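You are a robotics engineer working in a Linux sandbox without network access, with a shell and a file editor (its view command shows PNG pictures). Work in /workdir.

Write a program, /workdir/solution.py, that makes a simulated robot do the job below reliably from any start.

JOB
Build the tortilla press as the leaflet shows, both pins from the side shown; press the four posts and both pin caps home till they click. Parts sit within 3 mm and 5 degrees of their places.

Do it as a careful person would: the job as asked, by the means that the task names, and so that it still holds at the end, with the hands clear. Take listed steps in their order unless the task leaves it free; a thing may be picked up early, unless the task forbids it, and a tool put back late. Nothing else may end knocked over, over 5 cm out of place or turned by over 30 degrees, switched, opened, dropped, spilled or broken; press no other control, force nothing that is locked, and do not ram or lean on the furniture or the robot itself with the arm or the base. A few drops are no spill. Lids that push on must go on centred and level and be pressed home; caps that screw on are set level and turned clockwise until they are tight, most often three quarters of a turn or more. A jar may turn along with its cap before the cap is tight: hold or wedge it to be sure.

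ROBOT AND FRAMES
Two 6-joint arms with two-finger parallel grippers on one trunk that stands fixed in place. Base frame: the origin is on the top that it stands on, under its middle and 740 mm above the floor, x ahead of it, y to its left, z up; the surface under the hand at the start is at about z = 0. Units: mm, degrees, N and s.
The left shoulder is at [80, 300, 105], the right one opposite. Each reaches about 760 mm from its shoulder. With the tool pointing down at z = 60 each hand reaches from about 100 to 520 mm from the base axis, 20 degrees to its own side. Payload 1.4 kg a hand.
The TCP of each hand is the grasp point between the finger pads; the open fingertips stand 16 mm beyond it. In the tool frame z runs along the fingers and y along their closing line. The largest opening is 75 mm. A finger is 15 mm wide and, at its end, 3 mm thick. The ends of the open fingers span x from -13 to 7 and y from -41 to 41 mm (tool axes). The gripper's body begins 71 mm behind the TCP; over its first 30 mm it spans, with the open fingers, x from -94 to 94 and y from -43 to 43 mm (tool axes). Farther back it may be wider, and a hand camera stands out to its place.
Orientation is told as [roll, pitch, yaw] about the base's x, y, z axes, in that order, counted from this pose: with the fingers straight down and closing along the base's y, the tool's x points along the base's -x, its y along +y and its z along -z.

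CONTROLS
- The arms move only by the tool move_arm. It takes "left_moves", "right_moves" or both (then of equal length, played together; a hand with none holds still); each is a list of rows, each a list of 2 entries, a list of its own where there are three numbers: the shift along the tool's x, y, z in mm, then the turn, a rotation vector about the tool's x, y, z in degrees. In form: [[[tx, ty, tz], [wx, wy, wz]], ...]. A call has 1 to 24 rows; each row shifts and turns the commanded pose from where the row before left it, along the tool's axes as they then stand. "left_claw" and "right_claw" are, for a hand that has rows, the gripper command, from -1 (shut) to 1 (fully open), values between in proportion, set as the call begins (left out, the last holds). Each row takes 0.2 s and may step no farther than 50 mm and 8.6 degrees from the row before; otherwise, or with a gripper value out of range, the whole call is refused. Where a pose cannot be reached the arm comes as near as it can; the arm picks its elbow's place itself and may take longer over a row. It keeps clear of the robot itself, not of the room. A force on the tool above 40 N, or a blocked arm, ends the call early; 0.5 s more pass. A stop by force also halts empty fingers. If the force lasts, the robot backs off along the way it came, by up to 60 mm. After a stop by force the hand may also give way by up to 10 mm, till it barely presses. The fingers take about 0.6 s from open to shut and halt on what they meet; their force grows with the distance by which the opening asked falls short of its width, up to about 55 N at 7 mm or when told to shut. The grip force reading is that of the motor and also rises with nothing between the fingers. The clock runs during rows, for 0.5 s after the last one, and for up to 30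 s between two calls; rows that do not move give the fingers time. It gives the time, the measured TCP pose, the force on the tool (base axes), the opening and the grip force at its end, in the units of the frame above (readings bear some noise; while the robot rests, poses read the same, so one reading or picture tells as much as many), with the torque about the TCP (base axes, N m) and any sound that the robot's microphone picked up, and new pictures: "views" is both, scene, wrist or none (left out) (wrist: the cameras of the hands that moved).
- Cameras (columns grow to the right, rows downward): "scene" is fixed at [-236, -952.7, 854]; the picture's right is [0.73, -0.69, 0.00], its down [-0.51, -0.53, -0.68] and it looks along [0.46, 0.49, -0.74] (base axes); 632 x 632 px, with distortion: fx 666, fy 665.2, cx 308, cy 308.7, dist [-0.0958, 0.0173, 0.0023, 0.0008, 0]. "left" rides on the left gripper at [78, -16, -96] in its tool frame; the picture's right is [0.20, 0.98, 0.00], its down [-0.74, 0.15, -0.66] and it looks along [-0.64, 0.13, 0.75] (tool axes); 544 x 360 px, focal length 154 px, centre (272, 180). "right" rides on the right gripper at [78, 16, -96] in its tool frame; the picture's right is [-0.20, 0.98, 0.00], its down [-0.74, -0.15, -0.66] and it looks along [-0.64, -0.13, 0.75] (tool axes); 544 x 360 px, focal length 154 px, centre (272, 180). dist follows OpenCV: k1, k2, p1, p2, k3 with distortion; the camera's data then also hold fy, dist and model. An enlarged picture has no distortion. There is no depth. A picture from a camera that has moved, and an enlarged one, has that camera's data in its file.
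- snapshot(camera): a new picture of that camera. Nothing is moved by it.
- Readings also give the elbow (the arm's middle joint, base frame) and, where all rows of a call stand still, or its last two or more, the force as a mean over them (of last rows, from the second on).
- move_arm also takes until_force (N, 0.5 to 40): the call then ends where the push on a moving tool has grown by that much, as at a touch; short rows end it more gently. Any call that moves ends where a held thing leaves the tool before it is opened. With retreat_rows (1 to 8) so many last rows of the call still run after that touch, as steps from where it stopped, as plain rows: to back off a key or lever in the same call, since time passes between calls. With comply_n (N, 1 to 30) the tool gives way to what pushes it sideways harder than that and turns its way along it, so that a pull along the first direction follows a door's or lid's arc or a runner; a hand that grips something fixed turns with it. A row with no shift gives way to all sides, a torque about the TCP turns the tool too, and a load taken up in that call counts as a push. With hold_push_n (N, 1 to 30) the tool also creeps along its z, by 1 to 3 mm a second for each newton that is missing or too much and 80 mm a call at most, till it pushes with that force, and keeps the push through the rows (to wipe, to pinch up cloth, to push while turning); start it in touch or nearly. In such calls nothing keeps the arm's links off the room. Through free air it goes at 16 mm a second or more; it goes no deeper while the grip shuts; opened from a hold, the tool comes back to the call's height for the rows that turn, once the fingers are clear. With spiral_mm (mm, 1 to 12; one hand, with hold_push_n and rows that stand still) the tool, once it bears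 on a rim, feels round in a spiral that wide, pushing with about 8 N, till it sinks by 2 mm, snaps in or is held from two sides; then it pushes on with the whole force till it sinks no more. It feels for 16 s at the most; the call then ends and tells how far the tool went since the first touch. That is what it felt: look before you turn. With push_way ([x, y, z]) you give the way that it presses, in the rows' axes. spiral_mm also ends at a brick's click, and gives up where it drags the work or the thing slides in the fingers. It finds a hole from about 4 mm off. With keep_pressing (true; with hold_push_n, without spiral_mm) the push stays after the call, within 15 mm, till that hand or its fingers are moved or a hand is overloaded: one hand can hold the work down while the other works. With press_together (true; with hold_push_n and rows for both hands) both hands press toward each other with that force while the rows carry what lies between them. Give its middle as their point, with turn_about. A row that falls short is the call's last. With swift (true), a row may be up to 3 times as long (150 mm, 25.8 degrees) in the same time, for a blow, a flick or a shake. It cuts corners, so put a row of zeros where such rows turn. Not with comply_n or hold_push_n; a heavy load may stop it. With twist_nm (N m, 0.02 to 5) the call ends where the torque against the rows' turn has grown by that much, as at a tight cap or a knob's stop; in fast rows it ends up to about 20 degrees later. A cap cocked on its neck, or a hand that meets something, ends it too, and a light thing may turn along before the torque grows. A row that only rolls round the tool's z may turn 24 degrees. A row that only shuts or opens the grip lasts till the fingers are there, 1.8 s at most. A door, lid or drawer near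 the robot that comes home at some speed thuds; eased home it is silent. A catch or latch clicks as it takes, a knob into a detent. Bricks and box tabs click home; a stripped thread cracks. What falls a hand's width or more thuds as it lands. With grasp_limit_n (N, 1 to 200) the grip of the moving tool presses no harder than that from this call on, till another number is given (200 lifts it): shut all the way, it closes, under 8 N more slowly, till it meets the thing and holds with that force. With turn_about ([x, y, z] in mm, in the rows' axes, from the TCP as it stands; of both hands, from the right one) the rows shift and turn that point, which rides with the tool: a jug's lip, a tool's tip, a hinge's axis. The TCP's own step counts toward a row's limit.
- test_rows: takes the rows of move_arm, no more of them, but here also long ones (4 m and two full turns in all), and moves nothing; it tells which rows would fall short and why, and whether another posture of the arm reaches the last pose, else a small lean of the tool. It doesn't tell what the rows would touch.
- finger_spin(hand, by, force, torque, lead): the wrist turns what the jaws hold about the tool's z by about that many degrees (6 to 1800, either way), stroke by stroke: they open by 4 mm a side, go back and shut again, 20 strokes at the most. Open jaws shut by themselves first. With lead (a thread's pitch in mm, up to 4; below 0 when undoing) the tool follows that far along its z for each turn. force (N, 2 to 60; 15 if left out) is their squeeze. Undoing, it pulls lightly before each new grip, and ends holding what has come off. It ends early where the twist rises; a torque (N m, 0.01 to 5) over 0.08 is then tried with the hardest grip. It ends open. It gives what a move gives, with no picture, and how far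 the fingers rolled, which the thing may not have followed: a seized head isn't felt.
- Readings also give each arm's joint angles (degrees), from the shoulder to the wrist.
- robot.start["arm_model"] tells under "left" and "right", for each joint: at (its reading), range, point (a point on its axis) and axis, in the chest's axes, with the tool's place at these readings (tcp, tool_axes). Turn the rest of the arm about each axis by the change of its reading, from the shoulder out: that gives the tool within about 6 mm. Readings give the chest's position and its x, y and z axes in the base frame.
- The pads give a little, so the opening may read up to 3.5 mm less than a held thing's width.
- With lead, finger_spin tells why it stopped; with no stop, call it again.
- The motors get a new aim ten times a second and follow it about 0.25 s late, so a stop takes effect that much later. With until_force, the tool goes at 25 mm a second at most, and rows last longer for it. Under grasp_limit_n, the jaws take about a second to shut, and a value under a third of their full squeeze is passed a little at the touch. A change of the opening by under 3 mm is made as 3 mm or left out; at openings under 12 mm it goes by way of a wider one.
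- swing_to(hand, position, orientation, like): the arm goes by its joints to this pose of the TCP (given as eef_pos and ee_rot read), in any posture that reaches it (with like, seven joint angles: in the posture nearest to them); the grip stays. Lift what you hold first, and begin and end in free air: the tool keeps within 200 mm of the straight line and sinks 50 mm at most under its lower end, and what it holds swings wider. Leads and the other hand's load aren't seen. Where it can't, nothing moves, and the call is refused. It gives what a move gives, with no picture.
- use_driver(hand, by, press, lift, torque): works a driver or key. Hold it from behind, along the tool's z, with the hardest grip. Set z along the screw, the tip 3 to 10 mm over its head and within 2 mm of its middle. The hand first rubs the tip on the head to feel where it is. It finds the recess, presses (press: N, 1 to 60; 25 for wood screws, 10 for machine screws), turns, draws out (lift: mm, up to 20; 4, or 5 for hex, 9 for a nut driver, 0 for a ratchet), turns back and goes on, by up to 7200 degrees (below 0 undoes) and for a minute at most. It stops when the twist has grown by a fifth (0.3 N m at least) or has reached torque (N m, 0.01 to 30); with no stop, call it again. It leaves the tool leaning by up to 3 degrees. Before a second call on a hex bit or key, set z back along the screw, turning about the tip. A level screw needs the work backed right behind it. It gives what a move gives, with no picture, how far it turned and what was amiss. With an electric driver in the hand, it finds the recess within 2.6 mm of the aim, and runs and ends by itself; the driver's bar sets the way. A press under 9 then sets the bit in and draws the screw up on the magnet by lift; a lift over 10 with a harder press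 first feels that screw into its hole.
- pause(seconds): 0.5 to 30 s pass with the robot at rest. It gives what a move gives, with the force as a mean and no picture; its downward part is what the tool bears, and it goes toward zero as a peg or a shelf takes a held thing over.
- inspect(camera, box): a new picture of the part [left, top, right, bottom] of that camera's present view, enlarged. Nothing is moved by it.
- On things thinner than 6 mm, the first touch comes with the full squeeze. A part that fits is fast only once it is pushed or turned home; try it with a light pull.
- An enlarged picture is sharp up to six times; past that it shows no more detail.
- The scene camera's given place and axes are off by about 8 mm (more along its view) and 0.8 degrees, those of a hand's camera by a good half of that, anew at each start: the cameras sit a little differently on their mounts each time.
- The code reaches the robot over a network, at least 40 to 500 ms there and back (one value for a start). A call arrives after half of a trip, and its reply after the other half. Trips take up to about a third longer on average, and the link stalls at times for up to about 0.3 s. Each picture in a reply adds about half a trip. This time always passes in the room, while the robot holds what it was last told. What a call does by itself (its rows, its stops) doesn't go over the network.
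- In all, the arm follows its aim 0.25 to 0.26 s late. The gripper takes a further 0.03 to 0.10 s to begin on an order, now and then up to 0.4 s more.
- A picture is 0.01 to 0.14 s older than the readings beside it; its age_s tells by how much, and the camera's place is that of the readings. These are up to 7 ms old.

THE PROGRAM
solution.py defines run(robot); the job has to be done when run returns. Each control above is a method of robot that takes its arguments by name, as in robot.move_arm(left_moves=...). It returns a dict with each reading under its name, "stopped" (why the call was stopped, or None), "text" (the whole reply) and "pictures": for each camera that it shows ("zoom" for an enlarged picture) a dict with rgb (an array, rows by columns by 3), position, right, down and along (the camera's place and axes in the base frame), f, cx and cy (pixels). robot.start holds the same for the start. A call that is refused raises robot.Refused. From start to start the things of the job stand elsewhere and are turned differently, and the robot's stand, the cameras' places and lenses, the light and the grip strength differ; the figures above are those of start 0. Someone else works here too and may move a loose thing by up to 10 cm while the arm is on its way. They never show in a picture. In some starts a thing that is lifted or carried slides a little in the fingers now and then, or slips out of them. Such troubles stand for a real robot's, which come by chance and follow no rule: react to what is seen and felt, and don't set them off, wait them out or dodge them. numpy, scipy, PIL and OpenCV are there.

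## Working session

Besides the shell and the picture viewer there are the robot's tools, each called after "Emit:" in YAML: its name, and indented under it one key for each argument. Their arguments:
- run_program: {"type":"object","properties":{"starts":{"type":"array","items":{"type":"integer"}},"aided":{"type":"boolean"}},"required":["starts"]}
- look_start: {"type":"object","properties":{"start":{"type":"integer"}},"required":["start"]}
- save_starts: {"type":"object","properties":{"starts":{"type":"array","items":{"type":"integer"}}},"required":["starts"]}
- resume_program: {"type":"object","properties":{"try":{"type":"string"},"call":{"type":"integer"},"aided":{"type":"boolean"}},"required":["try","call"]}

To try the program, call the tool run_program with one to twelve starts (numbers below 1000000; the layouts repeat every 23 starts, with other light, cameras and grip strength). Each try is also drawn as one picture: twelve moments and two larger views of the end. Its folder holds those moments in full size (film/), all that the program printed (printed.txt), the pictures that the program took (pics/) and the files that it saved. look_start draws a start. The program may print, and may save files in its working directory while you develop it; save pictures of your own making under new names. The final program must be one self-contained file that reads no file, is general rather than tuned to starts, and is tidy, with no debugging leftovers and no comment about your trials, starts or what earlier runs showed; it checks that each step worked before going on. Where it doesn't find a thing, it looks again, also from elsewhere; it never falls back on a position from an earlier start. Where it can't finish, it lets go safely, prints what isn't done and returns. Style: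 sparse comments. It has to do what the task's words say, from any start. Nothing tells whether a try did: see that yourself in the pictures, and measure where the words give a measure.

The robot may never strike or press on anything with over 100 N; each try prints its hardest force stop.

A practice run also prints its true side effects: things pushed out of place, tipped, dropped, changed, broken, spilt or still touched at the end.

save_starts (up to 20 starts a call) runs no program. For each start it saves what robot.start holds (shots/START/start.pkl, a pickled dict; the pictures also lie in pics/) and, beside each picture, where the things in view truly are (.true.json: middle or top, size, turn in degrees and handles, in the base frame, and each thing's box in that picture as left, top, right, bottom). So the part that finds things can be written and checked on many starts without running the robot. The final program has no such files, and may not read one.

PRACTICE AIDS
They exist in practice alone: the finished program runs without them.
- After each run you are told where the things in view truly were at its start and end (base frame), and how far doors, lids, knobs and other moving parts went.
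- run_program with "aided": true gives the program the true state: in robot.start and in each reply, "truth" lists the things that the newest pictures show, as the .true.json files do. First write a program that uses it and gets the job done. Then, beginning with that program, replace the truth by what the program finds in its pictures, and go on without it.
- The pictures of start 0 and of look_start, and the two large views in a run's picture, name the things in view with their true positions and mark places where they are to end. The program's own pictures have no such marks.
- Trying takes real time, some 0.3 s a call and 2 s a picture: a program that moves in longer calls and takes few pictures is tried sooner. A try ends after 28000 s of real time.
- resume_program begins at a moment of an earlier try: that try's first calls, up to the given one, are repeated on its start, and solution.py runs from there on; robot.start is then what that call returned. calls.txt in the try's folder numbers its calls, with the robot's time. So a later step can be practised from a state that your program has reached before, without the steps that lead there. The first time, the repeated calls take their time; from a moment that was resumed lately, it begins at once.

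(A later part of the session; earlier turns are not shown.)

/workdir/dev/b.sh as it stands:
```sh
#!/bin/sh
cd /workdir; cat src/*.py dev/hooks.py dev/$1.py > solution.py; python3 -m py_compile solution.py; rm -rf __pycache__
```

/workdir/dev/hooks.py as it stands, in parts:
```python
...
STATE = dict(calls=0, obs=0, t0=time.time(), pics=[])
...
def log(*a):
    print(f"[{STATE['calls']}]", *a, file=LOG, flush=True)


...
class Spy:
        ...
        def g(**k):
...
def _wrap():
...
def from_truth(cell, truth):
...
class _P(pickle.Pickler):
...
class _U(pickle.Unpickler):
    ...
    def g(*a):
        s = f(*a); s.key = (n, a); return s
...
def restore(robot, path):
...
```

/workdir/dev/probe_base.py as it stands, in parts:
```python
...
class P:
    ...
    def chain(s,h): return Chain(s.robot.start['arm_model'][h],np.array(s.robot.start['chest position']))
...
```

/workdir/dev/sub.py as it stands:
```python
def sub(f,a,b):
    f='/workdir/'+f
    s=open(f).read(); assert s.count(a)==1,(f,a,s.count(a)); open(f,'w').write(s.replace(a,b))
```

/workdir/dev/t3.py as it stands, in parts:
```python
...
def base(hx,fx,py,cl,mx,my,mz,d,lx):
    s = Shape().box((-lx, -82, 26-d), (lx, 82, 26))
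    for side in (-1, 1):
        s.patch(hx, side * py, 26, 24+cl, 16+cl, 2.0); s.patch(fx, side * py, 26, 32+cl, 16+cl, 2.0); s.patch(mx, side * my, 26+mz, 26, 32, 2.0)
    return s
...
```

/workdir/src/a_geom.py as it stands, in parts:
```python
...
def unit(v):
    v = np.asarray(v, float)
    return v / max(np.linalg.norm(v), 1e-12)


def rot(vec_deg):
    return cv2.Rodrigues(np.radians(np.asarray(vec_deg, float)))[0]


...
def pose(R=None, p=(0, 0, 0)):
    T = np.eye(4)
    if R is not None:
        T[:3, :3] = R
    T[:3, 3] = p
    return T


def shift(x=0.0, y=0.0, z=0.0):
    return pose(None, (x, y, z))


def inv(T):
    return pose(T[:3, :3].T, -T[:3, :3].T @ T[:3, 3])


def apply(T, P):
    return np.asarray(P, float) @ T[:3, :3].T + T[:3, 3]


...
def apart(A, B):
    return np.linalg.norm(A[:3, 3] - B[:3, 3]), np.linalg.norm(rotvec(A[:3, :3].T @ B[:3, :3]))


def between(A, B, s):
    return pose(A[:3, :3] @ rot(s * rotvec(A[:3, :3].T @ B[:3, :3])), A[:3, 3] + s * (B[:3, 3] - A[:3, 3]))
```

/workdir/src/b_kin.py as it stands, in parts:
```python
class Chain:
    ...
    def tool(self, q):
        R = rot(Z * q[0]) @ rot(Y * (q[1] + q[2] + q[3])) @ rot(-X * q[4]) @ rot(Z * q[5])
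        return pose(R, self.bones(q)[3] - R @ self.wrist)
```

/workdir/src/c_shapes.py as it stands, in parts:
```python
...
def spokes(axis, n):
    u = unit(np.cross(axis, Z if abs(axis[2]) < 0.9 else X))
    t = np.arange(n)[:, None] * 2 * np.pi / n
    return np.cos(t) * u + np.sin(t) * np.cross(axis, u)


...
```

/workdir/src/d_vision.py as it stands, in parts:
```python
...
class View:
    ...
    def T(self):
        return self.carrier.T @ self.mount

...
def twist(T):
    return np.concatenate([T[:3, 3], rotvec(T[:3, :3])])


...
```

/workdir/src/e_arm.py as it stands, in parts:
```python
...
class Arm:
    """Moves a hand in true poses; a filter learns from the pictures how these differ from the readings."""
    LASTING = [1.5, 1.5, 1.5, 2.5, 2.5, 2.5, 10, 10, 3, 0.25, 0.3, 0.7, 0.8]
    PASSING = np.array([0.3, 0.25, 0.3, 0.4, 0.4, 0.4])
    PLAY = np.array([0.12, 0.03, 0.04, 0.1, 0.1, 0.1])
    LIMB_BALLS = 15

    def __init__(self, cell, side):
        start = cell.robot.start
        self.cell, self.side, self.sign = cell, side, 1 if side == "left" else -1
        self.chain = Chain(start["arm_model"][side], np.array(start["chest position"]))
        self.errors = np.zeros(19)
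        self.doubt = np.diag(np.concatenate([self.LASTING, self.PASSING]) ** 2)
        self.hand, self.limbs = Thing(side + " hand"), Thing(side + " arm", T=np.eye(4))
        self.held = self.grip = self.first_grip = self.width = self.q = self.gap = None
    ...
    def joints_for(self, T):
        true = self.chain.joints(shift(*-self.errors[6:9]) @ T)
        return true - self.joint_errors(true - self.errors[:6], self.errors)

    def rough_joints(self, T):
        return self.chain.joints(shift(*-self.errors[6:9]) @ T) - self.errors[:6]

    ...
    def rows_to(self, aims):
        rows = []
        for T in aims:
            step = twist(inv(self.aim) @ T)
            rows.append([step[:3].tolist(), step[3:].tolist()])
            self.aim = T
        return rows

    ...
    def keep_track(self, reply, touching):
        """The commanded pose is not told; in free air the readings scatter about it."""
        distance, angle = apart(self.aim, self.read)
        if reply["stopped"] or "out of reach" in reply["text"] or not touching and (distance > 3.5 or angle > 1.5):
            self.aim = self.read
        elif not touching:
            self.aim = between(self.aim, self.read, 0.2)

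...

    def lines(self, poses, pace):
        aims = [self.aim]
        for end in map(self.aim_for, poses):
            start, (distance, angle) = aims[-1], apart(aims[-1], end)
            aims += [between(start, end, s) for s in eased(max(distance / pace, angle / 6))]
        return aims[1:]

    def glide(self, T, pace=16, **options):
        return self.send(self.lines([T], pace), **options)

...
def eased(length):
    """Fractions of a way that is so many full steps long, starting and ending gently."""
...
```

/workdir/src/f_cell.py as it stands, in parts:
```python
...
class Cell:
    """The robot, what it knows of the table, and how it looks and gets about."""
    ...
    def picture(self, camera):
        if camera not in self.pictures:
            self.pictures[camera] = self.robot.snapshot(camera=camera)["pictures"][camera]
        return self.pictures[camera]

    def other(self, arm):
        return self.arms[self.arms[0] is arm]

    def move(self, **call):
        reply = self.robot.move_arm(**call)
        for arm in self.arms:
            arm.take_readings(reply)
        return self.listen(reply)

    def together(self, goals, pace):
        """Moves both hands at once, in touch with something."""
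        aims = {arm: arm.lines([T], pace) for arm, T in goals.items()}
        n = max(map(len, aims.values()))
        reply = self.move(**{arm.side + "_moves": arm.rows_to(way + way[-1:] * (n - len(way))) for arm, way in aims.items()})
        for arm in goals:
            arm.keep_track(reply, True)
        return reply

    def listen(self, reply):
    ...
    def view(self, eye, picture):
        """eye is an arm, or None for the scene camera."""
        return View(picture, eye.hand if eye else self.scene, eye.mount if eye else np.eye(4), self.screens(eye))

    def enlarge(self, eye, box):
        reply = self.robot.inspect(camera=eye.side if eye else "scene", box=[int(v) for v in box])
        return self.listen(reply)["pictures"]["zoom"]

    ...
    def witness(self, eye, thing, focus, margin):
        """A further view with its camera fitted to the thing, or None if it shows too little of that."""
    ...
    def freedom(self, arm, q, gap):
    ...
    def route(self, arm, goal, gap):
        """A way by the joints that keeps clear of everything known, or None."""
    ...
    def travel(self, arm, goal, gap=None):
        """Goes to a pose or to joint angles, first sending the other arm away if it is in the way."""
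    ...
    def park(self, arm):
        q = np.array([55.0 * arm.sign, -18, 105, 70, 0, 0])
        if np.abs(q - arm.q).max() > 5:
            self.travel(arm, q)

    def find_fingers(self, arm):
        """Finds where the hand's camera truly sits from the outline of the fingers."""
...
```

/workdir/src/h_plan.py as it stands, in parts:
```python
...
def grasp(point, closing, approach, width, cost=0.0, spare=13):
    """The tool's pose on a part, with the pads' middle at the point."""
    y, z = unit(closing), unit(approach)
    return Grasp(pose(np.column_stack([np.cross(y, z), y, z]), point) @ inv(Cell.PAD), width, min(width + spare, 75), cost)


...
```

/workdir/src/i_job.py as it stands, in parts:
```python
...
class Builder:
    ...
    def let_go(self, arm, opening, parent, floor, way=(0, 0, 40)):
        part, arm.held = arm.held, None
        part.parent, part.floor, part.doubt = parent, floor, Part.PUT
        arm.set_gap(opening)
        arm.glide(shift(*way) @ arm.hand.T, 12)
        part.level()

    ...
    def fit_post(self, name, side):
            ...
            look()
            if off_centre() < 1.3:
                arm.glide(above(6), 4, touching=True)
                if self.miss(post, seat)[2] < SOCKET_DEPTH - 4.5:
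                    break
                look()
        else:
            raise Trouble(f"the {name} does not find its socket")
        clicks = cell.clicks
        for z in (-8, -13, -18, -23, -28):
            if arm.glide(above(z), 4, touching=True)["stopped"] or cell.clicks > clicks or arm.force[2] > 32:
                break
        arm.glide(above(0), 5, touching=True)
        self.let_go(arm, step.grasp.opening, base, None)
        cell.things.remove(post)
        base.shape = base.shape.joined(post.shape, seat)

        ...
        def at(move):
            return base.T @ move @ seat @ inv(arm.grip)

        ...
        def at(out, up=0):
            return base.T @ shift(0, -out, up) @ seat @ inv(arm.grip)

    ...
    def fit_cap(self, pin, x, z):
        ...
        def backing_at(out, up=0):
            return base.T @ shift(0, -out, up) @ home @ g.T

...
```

```bash
cd /workdir; grep -E "  K |press |heard|  cap" runs/020_start13/log.txt | cut -c1-170 | sed 's/  */ /g'
```

```text
[316] obs r ['0.81 press base'] press base: [ 1.6 -1. 1.9 0.5 0.2 0.1] pin cap: [-0.2 0. 0.7 0.1 0. 0. ]
[320] obs r ['0.52 pin cap', '0.82 press base'] press base: [ 2.4 -0.5 -0.2 0.1 0. -0. ] pin cap: [ 1.4 -0.1 -3. -0.1 -0.1 0. ]
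[327] obs l ['0.84 press base'] press base: [-1.7 -0.7 -1.3 -0.2 0.3 0.1] pin cap: [-5.7 -0.8 -1.3 0.1 0.4 0.1]
[329] obs l ['0.80 pin cap'] press base: [ 0.7 0.3 0.4 0.2 -0. 0. ] pin cap: [ 0.5 -0.2 0.8 0.1 -0.1 0. ]
[336] obs lw ['0.88 press base'] press base: [-1.6 0.9 -0.8 0.1 0.3 0.1] pin cap: [-0. 1.8 -0.5 0.4 -0. 0.1]
[336] cap [ 0.4 31.6 34.9] [-6. -0.5 -1.9] [ 0.8 -0.9 1.5] [341.42 70.07]
[339] obs r ['0.82 hinge pin'] press base: [-1. -3.2 -3.7 -0.6 0.2 -0.3] hinge pin: [-2.7 -4.9 -3.2 -0.7 0.2 -0.6]
[341] obs r ['0.81 hinge pin'] press base: [-0.6 1.1 -0.2 -0.2 0.1 -0.2] hinge pin: [-0.7 0.6 -0.1 -0.2 0.1 -0.4]
[345] obs l ['0.71 pin cap', '0.74 pin cap', '0.75 pin cap'] press base: [ 0. -0.6 0.3 -0. 0.1 0.2] pin cap: [ 0.2 -0.8 0. -0.4 -0.1 0.5]
[345] cap [ 0.7 16.4 -0.5] [ 3.3 1.5 -0.5] [-4.1 -3.2 -1.2] [341.37 70.03]
[346] K l dq [ 0.11 -0.15 0.1 0.08 0.02 0.27] tau [ 0.32 -0.55 -1.35 -0.92 -0.02 0.12] q [-14. 25. 89. 54. -42. 72.]
[346] K r dq [-0.07 0.25 0.13 -0.31 0.07 0.08] tau [ 0.14 -0.32 -1.12 -0.85 0.08 0.2 ] q [31. 31. 82. 48. 12. 95.]
[346] press 6 [ 0.1 5.1 -0.5] [-0.71 2. 2.17] [-3.7 1.1 -1. ] [-2.8 -2.8 -0.5]
[347] K l dq [-0.06 -0.1 0.16 -0.18 0.07 0.14] tau [ 0.32 -0.58 -1.64 -1.15 0.03 0.2 ] q [-15. 26. 89. 54. -41. 71.]
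[347] K r dq [ 0.1 0.35 -0.09 -0.32 0.15 0.21] tau [-0.06 -0.42 -1.52 -1.14 0.01 0.28] q [31. 31. 81. 48. 12. 95.]
[347] press 0 [0. 0.3 0.1] [-0.53 2.16 1.65] [-4.7 1.5 -1. ] [-4.1 -3.4 -0.7]
[348] K l dq [-0.08 -0.03 0.05 -0.38 -0.9 0.37] tau [-1.3 0.31 -0.81 -0.86 -0.44 0.03] q [-15. 26. 89. 53. -40. 70.]
[348] K r dq [ 0.12 0.44 -0.3 -0.61 1.11 0.23] tau [ 1.02 -0.65 -2.08 -1.57 0.42 0.34] q [31. 32. 81. 48. 11. 95.]
[348] press -4 [-0.4 -0.6 -1.4] [-0.44 2.94 -0.3 ] [-3. 5.1 1. ] [-4.3 -6.4 -1. ]
[349] K l dq [-0.23 -0.03 0.36 -1.14 -1.72 0.32] tau [-1.85 0.17 -1.31 -1.23 -0.69 0.1 ] q [-16. 26. 89. 54. -39. 69.]
[349] K r dq [ 0.23 0.25 0.14 -1.62 1.79 0.41] tau [ 1.46 -0.56 -2.24 -1.76 0.53 0.41] q [32. 32. 80. 49. 10. 95.]
[349] press -8 [-0.5 -0.9 -1.4] [-0.36 3.62 -1.33] [-4.1 7. 0.8] [-4.6 -7.9 -0.8]
[350] K l dq [-0.48 -0.11 0.66 -1.92 -2.18 0.2 ] tau [-2.82 1.35 -0.83 -1.49 -0.75 0.16] q [-16. 26. 88. 54. -39. 69.]
[350] K r dq [ 0.24 0.12 0.4 -2.5 2.59 0.5 ] tau [ 2.63 0.94 -0.71 -1.13 0.71 0.21] q [32. 33. 79. 51. 9. 96.]
[350] press -12 [-0.8 -1.5 -1.5] [-0.87 4.6 -2.83] [-4.7 9.9 4. ] [-1.6 -8.4 2.5]
[351] K l dq [-0.47 0.12 0.57 -2.26 -3.18 0.31] tau [-3.95 2.62 -0.14 -1.56 -1. 0.09] q [-17. 26. 88. 54. -38. 68.]
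[351] K r dq [ 0.4 0.12 0.31 -3. 3.13 0.72] tau [ 2.31 0.18 -2.02 -1.96 0.72 0.39] q [32. 33. 78. 51. 8. 96.]
[351] press -16 [-1.3 -2.4 -1.7] [-0.99 5.01 -4.46] [-4.6 13. 7.2] [ -4.6 -10.1 1. ]
[352] K l dq [-0.67 0.47 0.29 -2.48 -3.77 0.17] tau [-5.23 4.61 2.96 0.06 -1.09 -0.12] q [-17. 26. 88. 54. -37. 67.]
[352] K r dq [ 0.52 0.14 0.28 -3.57 3.77 0.93] tau [ 3.01 0.01 -2.37 -2.22 0.99 0.49] q [33. 34. 77. 52. 8. 96.]
[352] press -20 [-1.6 -2.7 -1.5] [-1.19 5.41 -5.77] [ 2.6 12.8 11.9] [ -4.6 -12.1 0.7]
[353] K l dq [-0.81 0.69 0.08 -2.7 -4.45 0.14] tau [-5.5 4.78 1.95 -0.92 -1.19 0. ] q [-17. 26. 88. 54. -36. 67.]
[353] K r dq [ 0.57 0.42 0.05 -3.92 4.56 1.04] tau [ 3.76 0.95 -0.77 -1.21 1.11 0.27] q [33. 34. 77. 53. 7. 96.]
[353] press -24 [-1.9 -3.4 -1.9] [-1.28 6.11 -5.93] [-1.3 15.5 12.6] [ -0.5 -10.6 2.5]
[354] K l dq [-0.96 0.56 0.57 -3.67 -5.1 -0.14] tau [-6.12 4.85 0.71 -1.86 -0.98 -0.07] q [-18. 26. 88. 54. -35. 66.]
[354] K r dq [ 0.64 0.34 -0.2 -4.26 5. 1.12] tau [ 4.7 -0.27 -2.98 -2.47 0.99 0.58] q [33. 35. 76. 53. 6. 97.]
[354] press -28 [-1.9 -4. -1.7] [-2.08 7.23 -8.74] [-5.7 19.8 12.3] [ -4.3 -16.8 -0.5]
[355] K l dq [-1.31 0.54 0.58 -4.29 -4.9 -1.16] tau [-8.87 5.08 0.97 -1.7 -1.28 -0.26] q [-18. 26. 87. 55. -35. 67.]
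[355] K r dq [ 1.05 0.27 0.04 -5.1 4.61 2.34] tau [ 6.49 -0.19 -3.06 -2.36 1.08 0.69] q [33. 35. 75. 54. 6. 96.]
[355] press -32 [-2.4 -5.4 -1.9] [-2.98 7.66 -8.6 ] [-3.2 26.4 12.6] [ -3.1 -21. -1.2]
[356] K l dq [-1.68 0.68 0.38 -4.71 -4.74 -2.21] tau [-10.17 6.2 1.71 -1.42 -1.08 -0.57] q [-18. 26. 87. 55. -35. 67.]
[356] K r dq [ 1.36 0.13 0.29 -5.87 4.38 3.4 ] tau [ 7.53 0.88 -2.99 -2.68 0.72 0.93] q [33. 36. 74. 55. 6. 95.]
[356] press -36 [-2.7 -6.4 -2.1] [-3.76 8.59 -9.06] [-2.5 30.2 14.6] [ -4.3 -25.5 0.6]
[357] K l dq [ 0.34 -0.14 0.09 0.19 -0.75 1.08] tau [-0.94 1.17 1.66 0.8 -0.15 -0.1 ] q [-15. 26. 89. 53. -41. 70.]
[357] K r dq [-0.12 -0.75 0.99 -1.43 0.35 -0.46] tau [ 0.3 0.15 1.24 1.02 0.14 -0.23] q [31. 32. 81. 49. 12. 95.]
```

```bash
cd /workdir
python3 - <<'E'
exec(open('/workdir/dev/sub.py').read())
sub('src/e_arm.py','''    LIMB_BALLS = 15
''','''    STIFFNESS = np.array([6, 6, 6, 0.26, 0.24, 0.24])
    LIMB_BALLS = 15
''')
sub('src/e_arm.py','''    def lines(self, poses, pace):
        aims = [self.aim]
        for end in map(self.aim_for, poses):
''','''    def pushing(self, T, point, force):
        """The aim that holds the soft joints in a pose while a point of the hand pushes with a force."""
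        q, point = self.joints_for(T), apply(inv(T), point)
        levers = np.array([apply(self.chain.tool(q + d) - self.chain.tool(q - d), point) for d in np.eye(6)]) / np.radians(2000)
        return self.chain.tool(q + levers @ force / self.STIFFNESS)

    def lines(self, poses, pace):
        return self.steps(map(self.aim_for, poses), pace)

    def steps(self, ends, pace):
        aims = [self.aim]
        for end in ends:
''')
sub('src/f_cell.py','''    def together(self, goals, pace):
        """Moves both hands at once, in touch with something."""
        aims = {arm: arm.lines([T], pace) for arm, T in goals.items()}
        n = max(map(len, aims.values()))
        reply = self.move(**{arm.side + "_moves": arm.rows_to(way + way[-1:] * (n - len(way))) for arm, way in aims.items()})
        for arm in goals:
            arm.keep_track(reply, True)
        return reply
''','''    def push(self, pushes, force):
        """Each hand holds its pose and pushes at its point along its direction."""
        ends = {arm: (arm.aim, arm.pushing(T, point, force * way)) for arm, (T, point, way) in pushes.items()}
        shares = eased(max(apart(*pair)[0] for pair in ends.values()) / 6)
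        reply = self.move(**{arm.side + "_moves": arm.rows_to([between(*pair, s) for s in shares]) for arm, pair in ends.items()})
        for arm in pushes:
            arm.keep_track(reply, True)
        return reply
''')
s=open('/workdir/src/i_job.py').read()
a=s.index("        clicks = cell.clicks\n        for a, b in ((6, -2)"); b=s.index("        self.let_go(arm, step.grasp.opening, base, None)\n        backer.trace")
s=s[:a]+'''        clicks, way = cell.clicks, base.T[:3, 1]
        arm.glide(at(5), 3, touching=True)
        pushes = {arm: (at(0), apply(base.T @ seat, 0 * Y), -way), backer: (backing_at(0), apply(base.T @ home, (0, -8, -2.5)), way)}
        for force in range(2, 45, 4):
            reply = cell.push(pushes, force)
            log('  press', force, twist(inv(seat) @ inv(base.T) @ cap.T).round(1), twist(inv(home) @ inv(base.T) @ backer.hand.T @ inv(g.T)).round(1), arm.force, backer.force)
            if cell.clicks > clicks or reply["stopped"]:
                break
        cell.push(pushes, 0)
'''+s[b:]
open('/workdir/src/i_job.py','w').write(s)
E
cat > dev/m4.py <<'E'
def run(robot):
    _wrap()
    b, pin, x, z = restore(robot, '019*/cp_0308_fit_cap.pkl')
    b.fit_cap(pin, x, z)
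E
sh dev/b.sh m4
```

```text
(no output)
```

Emit:
resume_program:
  try: "runs/019_start13"
  call: 308

```text
start 13: the program ran to its end; ended at 575 s after 52 calls; force stops 0; side effects: none; picture: runs/021_start13/film.png
truly, at the start (base frame, mm): press base middle [340.0, 70.0, 14.0], turned -90.0 degrees; press lid middle [290.0, 314.0, 21.0], turned -2.0 degrees; press lever middle [425.0, 349.0, 25.0], turned 2.0 degrees; hinge pin middle [186.0, -273.0, 22.0], turned 5.0 degrees; hinge pin middle [240.0, -268.0, 22.0], turned 5.0 degrees; short post middle [155.0, 196.0, 8.0], turned -51.0 degrees; short post middle [126.0, -93.0, 8.0], turned 45.0 degrees; tall post middle [469.0, -247.0, 8.0], turned -49.0 degrees; tall post middle [139.0, 40.0, 8.0], turned -137.0 degrees; pin cap middle [290.0, -225.0, 17.0], turned -175.0 degrees; pin cap middle [295.0, -285.0, 17.0], turned -175.0 degrees; pin board middle [240.0, -265.0, 11.0], turned -85.0 degrees; cactus jelly jar middle [320.0, 495.0, 41.0], turned -90.0 degrees; post rack middle [255.0, -95.0, 10.0], turned -90.0 degrees; cactus jelly jar middle [210.0, 495.0, 41.0], turned -90.0 degrees; tortilla press leaflet middle [595.0, 33.0, 133.0], turned -89.0 degrees
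truly, at the end (base frame, mm): press base middle [339.0, 70.0, 14.0], turned -90.0 degrees; press lid middle [352.0, 70.0, 48.0], turned -90.0 degrees; press lever middle [425.0, 349.0, 25.0], turned 2.0 degrees; hinge pin middle [439.0, 68.0, 56.0], turned 180.0 degrees; hinge pin middle [240.0, -268.0, 22.0], turned 5.0 degrees; short post middle [440.0, 93.0, 42.0], turned 90.0 degrees; short post middle [439.0, 46.0, 42.0], turned -90.0 degrees; tall post middle [235.0, 46.0, 54.0], turned -90.0 degrees; tall post middle [236.0, 94.0, 54.0], turned 90.0 degrees; pin cap middle [440.0, 111.0, 56.0], turned 180.0 degrees; pin cap middle [295.0, -285.0, 17.0], turned -175.0 degrees; tortilla press leaflet middle [595.0, 33.0, 133.0], turned -89.0 degrees; post rack middle [255.0, -95.0, 10.0], turned -90.0 degrees; pin board middle [240.0, -265.0, 11.0], turned -85.0 degrees; cactus jelly jar middle [320.0, 495.0, 41.0], turned -90.0 degrees; cactus jelly jar middle [210.0, 495.0, 41.0], turned -90.0 degrees
```

```bash
cd /workdir; grep -E "  press |heard|  cap" runs/021_start13/log.txt | cut -c1-200 | sed 's/  */ /g'
```

```text
[332] cap [ 2.5 29.4 37.1] [-5.7 0.5 -1.4] [-0.1 -1.6 0.9] [340.91 69.94]
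[342] cap [-0. 14.9 -1.8] [ 4.7 -0.8 0.3] [-3.8 -2.4 -0.8] [341.23 70.46]
[345] cap [-0.4 15.5 2.5] [-4.2 0.9 -0.7] [-3. -2.6 -1.1] [340.98 70.59]
[348] cap [-1. 16.8 -0.6] [4.6 0.2 0.7] [-2.5 -1.5 0.3] [341.29 70.12]
[350] press 2 [-0.4 -0.8 0.8 -0.1 0.2 0. ] [ 0.6 1. 2.1 0.4 -0.1 0.2] [ 3.1 1.7 -0.2] [ 0.8 -0.9 0.4]
[351] press 6 [-0.3 -1.9 -0.1 -0.3 0.4 -0. ] [ 0.6 1.4 1.9 0.6 -0.3 0.3] [2.9 4.2 0.9] [ 3.4 -2.9 1.4]
[352] press 10 [-0.6 -3.2 0.8 -0.7 0.4 -0.1] [ 0.7 2.5 2.2 1. -0.1 0.4] [-6. 7.5 -1.4] [ 3.5 -5. 0.9]
[353] press 14 [-0.9 -4.1 1.5 -1. 0.4 -0.3] [ 0.4 3.7 2.5 1.4 -0.3 0.5] [ 0.9 11. 0.3] [ 3. -8.8 2.1]
[354] press 18 [-1.7 -5. 1.1 -1.3 0.4 -0.3] [ 0.4 4.8 3.5 1.6 -0.5 0.7] [ 2.4 13.3 1.3] [ 3.9 -11.6 -0.4]
[355] press 22 [-2.5 -6.2 1.7 -1.5 0.5 -0.4] [ 0. 6.1 4. 1.9 -0.6 0.9] [ 3.9 16.2 1.4] [ -0.7 -17.6 -1.9]
[356] mv l 4 t 565.1 [436.5, 111.2, 72.9] F [6.0, 19.8, 0.5] gap 17.0 ['heard: snap']
[356] mv r 4 t 565.1 [437.9, 20.8, 82.7] F [-8.1, -24.1, -4.2] gap 0.0 ['heard: snap']
[356] press 26 [-2.8 -7.7 2.3 -1.7 0.6 -0.3] [ 0.3 7.4 5.4 2.2 -0.7 1.2] [ 6. 19.8 0.5] [ -8.1 -24.1 -4.2]
```

```bash
cd /workdir; python3 - <<'E'
import cv2,numpy as np,json
o=np.zeros((4*400,6*400,3),np.uint8)
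for s in range(23):
    im=cv2.resize(cv2.imread(f'shots/{s}/pics/000_scene.png'),(400,400),interpolation=cv2.INTER_AREA); cv2.putText(im,str(s),(5,25),0,.9,(0,255,255),2)
    o[s//6*400:s//6*400+400,s%6*400:s%6*400+400]=im
    j=json.load(open(f'shots/{s}/pics/000_scene.json')); print(s,np.round(j['position']).astype(int),end='; ')
cv2.imwrite('dev/o.jpg',cv2.resize(o,None,fx=.8,fy=.8,interpolation=cv2.INTER_AREA),[1,90])
E
```

```text
0 [-236 -953  854]; 1 [-76 522 727]; 2 [-112  287  944]; 3 [-374 -658 1028]; 4 [-100 -814 1050]; 5 [  73 -588  792]; 6 [-275  613 1259]; 7 [-466 -593 1044]; 8 [-155  457  829]; 9 [-516 -872  792]; 10 [-237 -698 1096]; 11 [ -51   51 1060]; 12 [-349 -830 1244]; 13 [-167 -690 1176]; 14 [ -65  148 1044]; 15 [-65 340 924]; 16 [-328  659 1177]; 17 [-329 -670 1092]; 18 [  56 -312 1066]; 19 [-231  618 1187]; 20 [-131  313  931]; 21 [-210  771 1181]; 22 [-549  866  786]; 
```

View /workdir/dev/o.jpg

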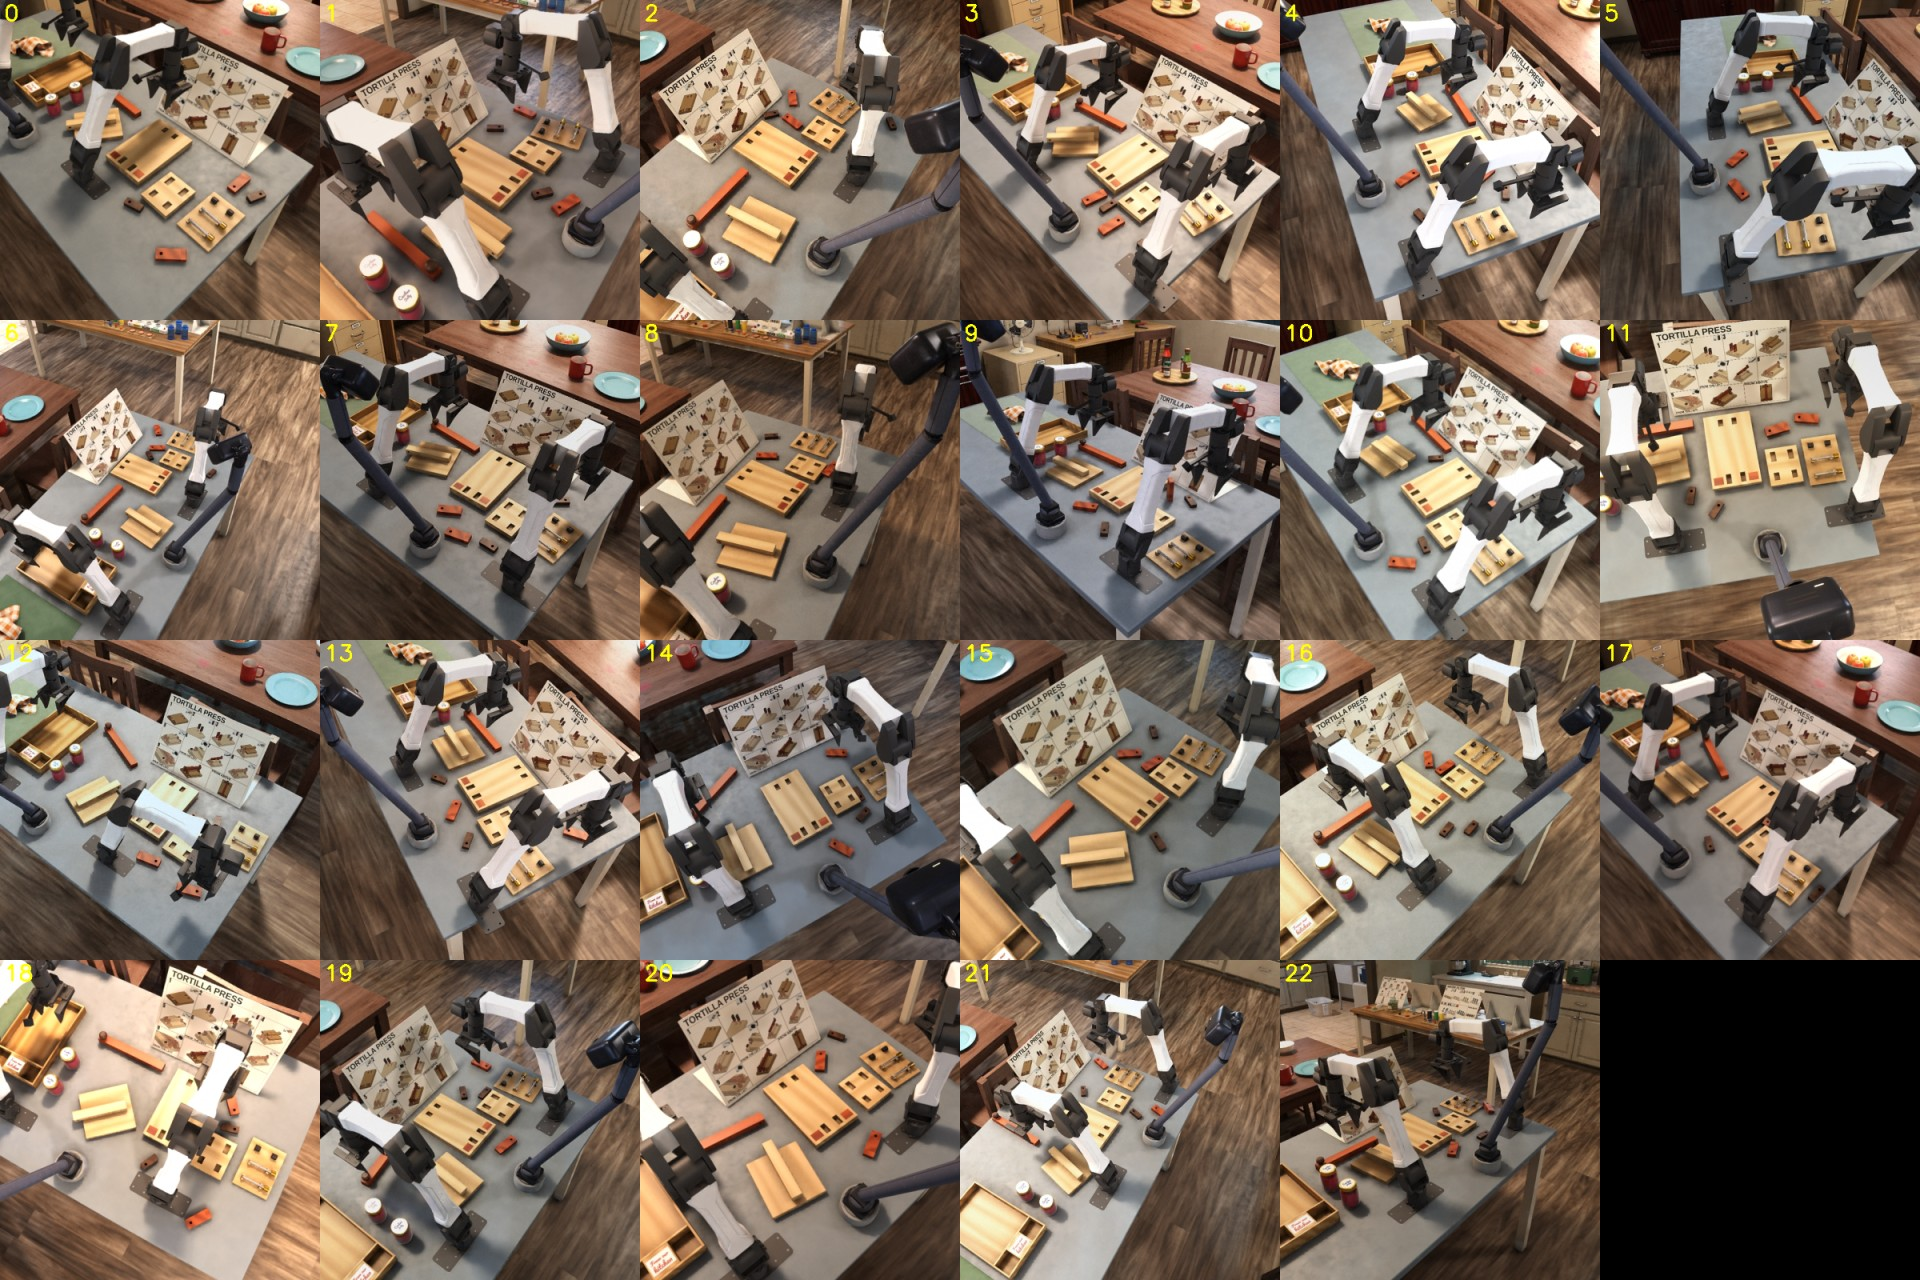

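```bash
cd /workdir; python3 - <<'E'
import json,glob
for f in sorted(glob.glob('runs/021_start13/pics/*.json'))[:5:2]+['shots/0/pics/000_left.json']: print(f,open(f).read().replace('\n','').replace('  ','')[:520])
E
cat dev/lay2.py; grep -n "def " src/f_cell.py | head -50
```

```text
runs/021_start13/pics/358_zoom.json {"position": [208.4, -209.4, 168.5], "right": [0.176, 0.9837, 0.036], "down": [0.729, -0.1548, 0.6667], "along": [0.6615, -0.091, -0.7444], "f": 491.5, "cx": 270.4, "cy": 292.9, "age_s": 0.055}
runs/021_start13/pics/366_zoom.json {"position": [137.8, 173.4, 83.6], "right": [-0.2803, 0.9416, 0.1867], "down": [0.3745, -0.0717, 0.9245], "along": [0.8838, 0.3291, -0.3326], "f": 390.9, "cx": 270.7, "cy": 220.5, "age_s": 0.031}
runs/021_start13/pics/380_zoom.json {"position": [-167.0, -689.5, 1176.3], "right": [0.8792, -0.4765, 0.0], "down": [-0.3851, -0.7106, -0.5889], "along": [0.2806, 0.5178, -0.8082], "f": 4184.1, "cx": -80.2, "cy": 781.5, "age_s": 0.04}
shots/0/pics/000_left.json {"position": [319.7, 281.4, 223.4], "right": [-0.2058, 0.9786, -0.0036], "down": [0.738, 0.1576, 0.6562], "along": [0.6427, 0.1324, -0.7546], "f": 154.5, "cx": 272.0, "cy": 180.0, "age_s": 0.043}
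import json,pickle,numpy as np
for s in range(23):
    T={}
    seen=set()
    for c in ['scene','left','right']:
        for t in json.load(open(f'shots/{s}/pics/000_{c}.true.json'))['things']:
            k=(t['name'],tuple(t['centre']))
            if k in seen: continue
            seen.add(k); T.setdefault(t['name'],[]).append(t)
    d=pickle.load(open(f'shots/{s}/start.pkl','rb'))
    f=lambda n:' '.join(f"({int(t['centre'][0])},{int(t['centre'][1])},{int(t['yaw'])})" for t in T.get(n,[]))
    print(s,'B',f('press base'),'L',f('press lid'),'V',f('press lever'),'R',f('post rack'),'PB',f('pin board'),'s',f('short post'),'t',f('tall post'),'lf',f('tortilla press leaflet'), '' if abs(d['right_eef_pos'][0]-400)<10 else d['right_eef_pos'])
4:    def __init__(self, thing):
14:    def __init__(self, name, shape, T=None, parent=None):
18:    def middle(self):
22:    def corners(self):
25:    def level(self):
38:    def __init__(self, robot):
49:    def picture(self, camera):
54:    def other(self, arm):
57:    def move(self, **call):
63:    def push(self, pushes, force):
72:    def listen(self, reply):
76:    def carry(self, thing, T, but=()):
83:    def screens(self, eye):
90:    def view(self, eye, picture):
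94:    def enlarge(self, eye, box):
98:    def zoom(self, eye, points, margin=10):
110:    def witness(self, eye, thing, focus, margin):
119:    def observe(self, arm, resting, focus, margin=10, witness=None):
142:    def match(self, arm, views, resting, times):
175:    def gaps(self, centres, radii, ignore=()):
186:    def room(self, arm, T, gap, ignore=(), q=None):
199:    def spacing(a, b):
202:    def freedom(self, arm, q, gap):
215:    def raised(self, arm, q, up, back):
221:    def route(self, arm, goal, gap):
239:    def travel(self, arm, goal, gap=None):
251:    def park(self, arm):
256:    def find_fingers(self, arm):
```

```bash
cd /workdir; python3 - <<'E'
exec(open('/workdir/dev/sub.py').read())
s=open('/workdir/src/f_cell.py').read()
a=s.index("    def zoom(self, eye"); b=s.index("    def witness(")
s=s[:a]+'''    def frame(self, eye, points, margin):
        """The box round some points in a camera's plain picture, that picture's size, and its pixels per mm."""
        p = self.picture(eye.side if eye else "scene")
        size = np.array(p["rgb"].shape[1::-1])
        C = apply(inv(eye.hand.T @ eye.mount if eye else self.scene.T), points)
        depth = np.maximum(C[:, 2:], 30)
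        xy = C[:, :2] / depth
        xy = xy * (1 + p.get("dist", [0])[0] * np.minimum((xy ** 2).sum(1, keepdims=True), 1))
        lo, hi = (np.clip(p["f"] * v + (p["cx"], p["cy"]), 0, size) for v in ((xy - margin / depth).min(0), (xy + margin / depth).max(0)))
        return lo, hi, size, p["f"] / np.median(depth)

    def zoom(self, eye, points, margin=10):
        lo, hi, size, _ = self.frame(eye, points, margin)
        half = size / 2 * max(1 / 6, *((hi - lo) / size))
        middle = np.clip((lo + hi) / 2, half, size - half)
        return self.view(eye, self.enlarge(eye, [*(middle - half), *(middle + half)]))

    def mosaic(self, eye, points, detail):
        """One picture of some points, put together from enlarged ones, with about so many pixels per mm."""
        lo, hi, size, plain = self.frame(eye, points, 0)
        counts = np.ceil((hi - lo + 1) / size * np.clip(0.9 * detail / plain, 1, 6)).astype(int)
        half = size / 2 * np.clip(1.06 * ((hi - lo) / counts / size).max(), 1 / 6, 1)
        middles = [np.clip(lo + (hi - lo) * (np.array(at) + 0.5) / counts, half, size - half) for at in np.ndindex(*counts)]
        tiles = [self.enlarge(eye, [*(middle - half), *(middle + half)]) for middle in middles]
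        f = np.median([t["f"] for t in tiles])
        spans = np.array([(np.array([(0, 0), size]) - (t["cx"], t["cy"])) * f / t["f"] for t in tiles])
        origin = spans[:, 0].min(0)
        rgb = np.zeros((*np.int32(spans[:, 1].max(0) - origin)[::-1], 3), np.uint8)
        for t, span in zip(tiles, spans):
            scale = f / t["f"]
            warp = np.column_stack([scale * np.eye(2), span[0] - origin + (scale - 1) / 2])
            cv2.warpAffine(np.ascontiguousarray(t["rgb"]), warp, rgb.shape[1::-1], rgb, cv2.INTER_LINEAR, cv2.BORDER_TRANSPARENT)
        return self.view(eye, dict(rgb=rgb, f=f, cx=-origin[0], cy=-origin[1]))

'''+s[b:]
a=s.index("    def find_fingers(")
s=s[:a]+'''    def overlook(self, arms, target, distance, way=-Z):
        """Brings one of the hands' cameras to look at a point, as nearly as it can in a given direction."""
        sight = pose(rot(-Y * 14))
        ways = [unit(way + lean * side) for lean in (0.02, 0.3, 0.6, 1.0) for side in spokes(way, 8)]
        poses = np.array([pose(np.column_stack([x, np.cross(z, x), z]), target - far * distance * z) @ inv(sight)
                          for far in (1, 0.8) for z in ways for x in spokes(z, 12)])
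        choices = []
        for arm in arms:
            q = arm.rough_joints(poses @ shift(*-arm.mount[:3, 3]))
            slack = arm.chain.slack(q)
            cost = 6 * (1 - poses[:, :3, :3] @ sight[:3, 2] @ way) + np.abs(q - arm.q).max(1) / 400 + np.maximum(15 - slack, 0) / 30
            cost += 1 - np.linalg.norm(poses[:, :3, 3] - target, axis=1) / distance
            choices += [(c, arm, joints) for c, joints in zip(cost[slack > 3], q[slack > 3])]
        for _, arm, q in sorted(choices, key=lambda c: c[0])[:150]:
            if arm.chain.tool(q)[2, 3] > 125 and self.freedom(arm, q, arm.gap) > 2 and self.route(arm, q, arm.gap):
                self.travel(arm, q)
                return arm
        return None

'''+s[a:]
open('/workdir/src/f_cell.py','w').write(s)
E
cat > dev/m5.py <<'E'
def run(robot):
    _wrap()
    cell = Cell(Spy(robot))
    from_truth(cell, robot.start['truth'])
    for arm in cell.arms: cell.find_fingers(arm)
    for arm in cell.arms: cell.park(arm)
    out = []
    seen = {}
    def keep(eye, v):
        for t in robot.start['truth'] + STATE.get('truth', []): seen[t['name'], tuple(t['centre'])] = t
        k = len(out)
        cv2.imwrite(f'v{k}.png', v.rgb[:, :, ::-1])
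        with open(f'v{k}.pkl', 'wb') as f: _P(f).dump((cell, eye, dict(f=v.f, cx=v.centre[0] + .5, cy=v.centre[1] + .5)))
        out.append(k); log('view', k, v.rgb.shape, v.f, v.T[:3, 3])
    grid = np.array([(x, y, 0) for x in range(-20, 700, 40) for y in range(-820, 820, 40)], float)
    keep(None, cell.mosaic(None, grid, 1.5))
    by = cell.named('press base')[0].T[1, 3]
    for x, y in ((330, by), (200, by - 300), (440, by - 250), (300, by + 290), (120, by - 50)):
        arm = cell.arms[bool(y < 0)]
        cell.park(cell.other(arm))
        if cell.overlook([arm], np.array([x, y, 0.]), 340):
            keep(arm, cell.mosaic(arm, (x, y, 0) + 190 * spokes(Z, 12), 1.4))
    pickle.dump(list(seen.values()), open('truth.pkl', 'wb'))
E
sh dev/b.sh m5
```

```text
(no output)
```

Emit:
run_program:
  starts: [28,35]
  aided: true

```text
start 28: the program ran to its end; ended at 49 s after 32 calls; force stops 0; side effects: none; picture: runs/022_start28/film.png
truly, at the start (base frame, mm): press base middle [359.0, 68.0, 14.0], turned -91.0 degrees; press lid middle [251.0, 283.0, 21.0], turned 99.0 degrees; press lever middle [456.0, 343.0, 25.0], turned 9.0 degrees; hinge pin middle [223.0, -242.0, 22.0], turned -6.0 degrees; hinge pin middle [278.0, -247.0, 22.0], turned -6.0 degrees; short post middle [130.0, -203.0, 8.0], turned 36.0 degrees; short post middle [435.0, -125.0, 8.0], turned -163.0 degrees; tall post middle [123.0, 84.0, 8.0], turned -141.0 degrees; tall post middle [107.0, -52.0, 8.0], turned 117.0 degrees; pin cap middle [334.0, -214.0, 17.0], turned 174.0 degrees; pin cap middle [328.0, -274.0, 17.0], turned 174.0 degrees; pin board middle [278.0, -243.0, 11.0], turned -96.0 degrees; cactus jelly jar middle [320.0, 495.0, 41.0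], turned -90.0 degrees; post rack middle [255.0, -95.0, 10.0], turned -90.0 degrees; cactus jelly jar middle [210.0, 495.0, 41.0], turned -90.0 degrees; tortilla press leaflet middle [604.0, 40.0, 133.0], turned -90.0 degrees
truly, at the end (base frame, mm): press base middle [359.0, 68.0, 14.0], turned -91.0 degrees; press lid middle [251.0, 283.0, 21.0], turned 99.0 degrees; press lever middle [456.0, 343.0, 25.0], turned 9.0 degrees; short post middle [130.0, -203.0, 8.0], turned 36.0 degrees; short post middle [435.0, -125.0, 8.0], turned -163.0 degrees; tall post middle [123.0, 84.0, 8.0], turned -141.0 degrees; tall post middle [107.0, -52.0, 8.0], turned 117.0 degrees; pin cap middle [334.0, -214.0, 17.0], turned 174.0 degrees; post rack middle [255.0, -95.0, 10.0], turned -90.0 degrees; pin board middle [278.0, -243.0, 11.0], turned -96.0 degrees

start 35: the program ran to its end; ended at 26 s after 29 calls; force stops 0; side effects: none; picture: runs/022_start35/film.png
truly, at the start (base frame, mm): press base middle [340.0, -330.0, 14.0], turned -90.0 degrees; press lid middle [219.0, -107.0, 21.0], turned -110.0 degrees; press lever middle [485.0, 0.0, 25.0], turned -23.0 degrees; hinge pin middle [323.0, -671.0, 22.0], turned 3.0 degrees; hinge pin middle [378.0, -668.0, 22.0], turned 3.0 degrees; short post middle [398.0, -541.0, 8.0], turned 22.0 degrees; short post middle [372.0, -467.0, 8.0], turned -83.0 degrees; tall post middle [119.0, -603.0, 8.0], turned 111.0 degrees; tall post middle [130.0, -427.0, 8.0], turned 103.0 degrees; pin cap middle [428.0, -627.0, 17.0], turned -177.0 degrees; pin cap middle [431.0, -687.0, 17.0], turned -177.0 degrees; gift crate middle [347.0, 265.0, 20.0], turned -90.0 degrees; cactus jelly jar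 middle [320.0, 95.0, 41.0], turned -90.0 degrees; post rack middle [255.0, -495.0, 10.0], turned -90.0 degrees; cactus jelly jar middle [210.0, 95.0, 41.0], turned -90.0 degrees; pin board middle [377.0, -664.0, 11.0], turned -87.0 degrees
truly, at the end (base frame, mm): press base middle [340.0, -330.0, 14.0], turned -90.0 degrees; press lid middle [219.0, -107.0, 21.0], turned -110.0 degrees; press lever middle [485.0, 0.0, 25.0], turned -23.0 degrees; hinge pin middle [323.0, -671.0, 22.0], turned 3.0 degrees; hinge pin middle [378.0, -668.0, 22.0], turned 3.0 degrees; short post middle [398.0, -541.0, 8.0], turned 22.0 degrees; short post middle [372.0, -467.0, 8.0], turned -83.0 degrees; tall post middle [119.0, -603.0, 8.0], turned 111.0 degrees; tall post middle [130.0, -427.0, 8.0], turned 103.0 degrees; pin cap middle [428.0, -627.0, 17.0], turned -177.0 degrees; pin cap middle [431.0, -687.0, 17.0], turned -177.0 degrees; cactus jelly jar middle [320.0, 95.0, 41.0], turned -90.0 degrees; cactus jelly jar middle [210.0, 95.0, 41.0], turned -90.0 degrees; gift crate middle [347.0, 265.0, 20.0], turned -90.0 degrees; post rack middle [255.0, -495.0, 10.0], turned -90.0 degrees; tortilla press leaflet middle [598.0, -361.0, 133.0], turned -88.0 degrees
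```

```bash
cd /workdir; grep -h -E "view|fingers" runs/022*/log.txt
```

```text
[3] fingers left True [ 0.06  3.    7.12 -0.58 -0.18 -0.06]
[6] fingers right True [ 0.43 -3.96 -0.77 -0.67 -0.15  0.08]
[12] view 0 (1182, 1195, 3) 1417.3000000000002 [-197.1 -350.   894.4]
[15] view 1 (549, 544, 3) 406.0 [260.9  137.82 325.65]
[19] view 2 (360, 869, 3) 310.1 [ 101.08 -330.47  233.39]
[22] view 3 (545, 544, 3) 397.8 [ 341.75 -183.07  323.78]
[27] view 4 (462, 545, 3) 295.1 [220.08 356.86 260.  ]
[32] view 5 (684, 1057, 3) 556.4000000000001 [175.1   73.21 260.64]
[3] fingers left True [-3.04 -1.26  5.01 -0.26 -0.33  0.39]
[6] fingers right True [-0.83 -3.65  3.84  0.07  0.3   0.33]
[17] view 0 (1813, 1814, 3) 2152.1 [-168.5 -925.4 1263.9]
[20] view 1 (499, 544, 3) 317.2 [ 252.09 -329.79  259.01]
[23] view 2 (547, 545, 3) 407.0 [ 200.53 -532.09  326.26]
[26] view 3 (549, 544, 3) 406.0 [ 371.32 -510.44  324.4 ]
[29] view 4 (512, 544, 3) 323.3 [ 301.47 -118.16  260.17]
```

```bash
cd /workdir; python3 - <<'E'
import cv2,numpy as np,glob
o=np.zeros((1300,1900,3),np.uint8)
def put(f,x,y,w,h):
    im=cv2.imread(f)
    if im is None: return
    s=min(w/im.shape[1],h/im.shape[0]); im=cv2.resize(im,None,fx=s,fy=s,interpolation=cv2.INTER_AREA)[:h,:w]; o[y:y+im.shape[0],x:x+im.shape[1]]=im
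for i,d in enumerate(sorted(glob.glob('runs/022*'))):
    put(d+'/v0.png',0,650*i,650,650)
    for k in range(5): put(d+f'/v{k+1}.png',655+k%3*415,650*i+k//3*325,410,320)
cv2.imwrite('dev/o.jpg',o,[1,90])
E
```

```text
[ WARN:0@0.167] global loadsave.cpp:275 findDecoder imread_('runs/022_start35/v5.png'): can't open/read file: check file path/integrity
```

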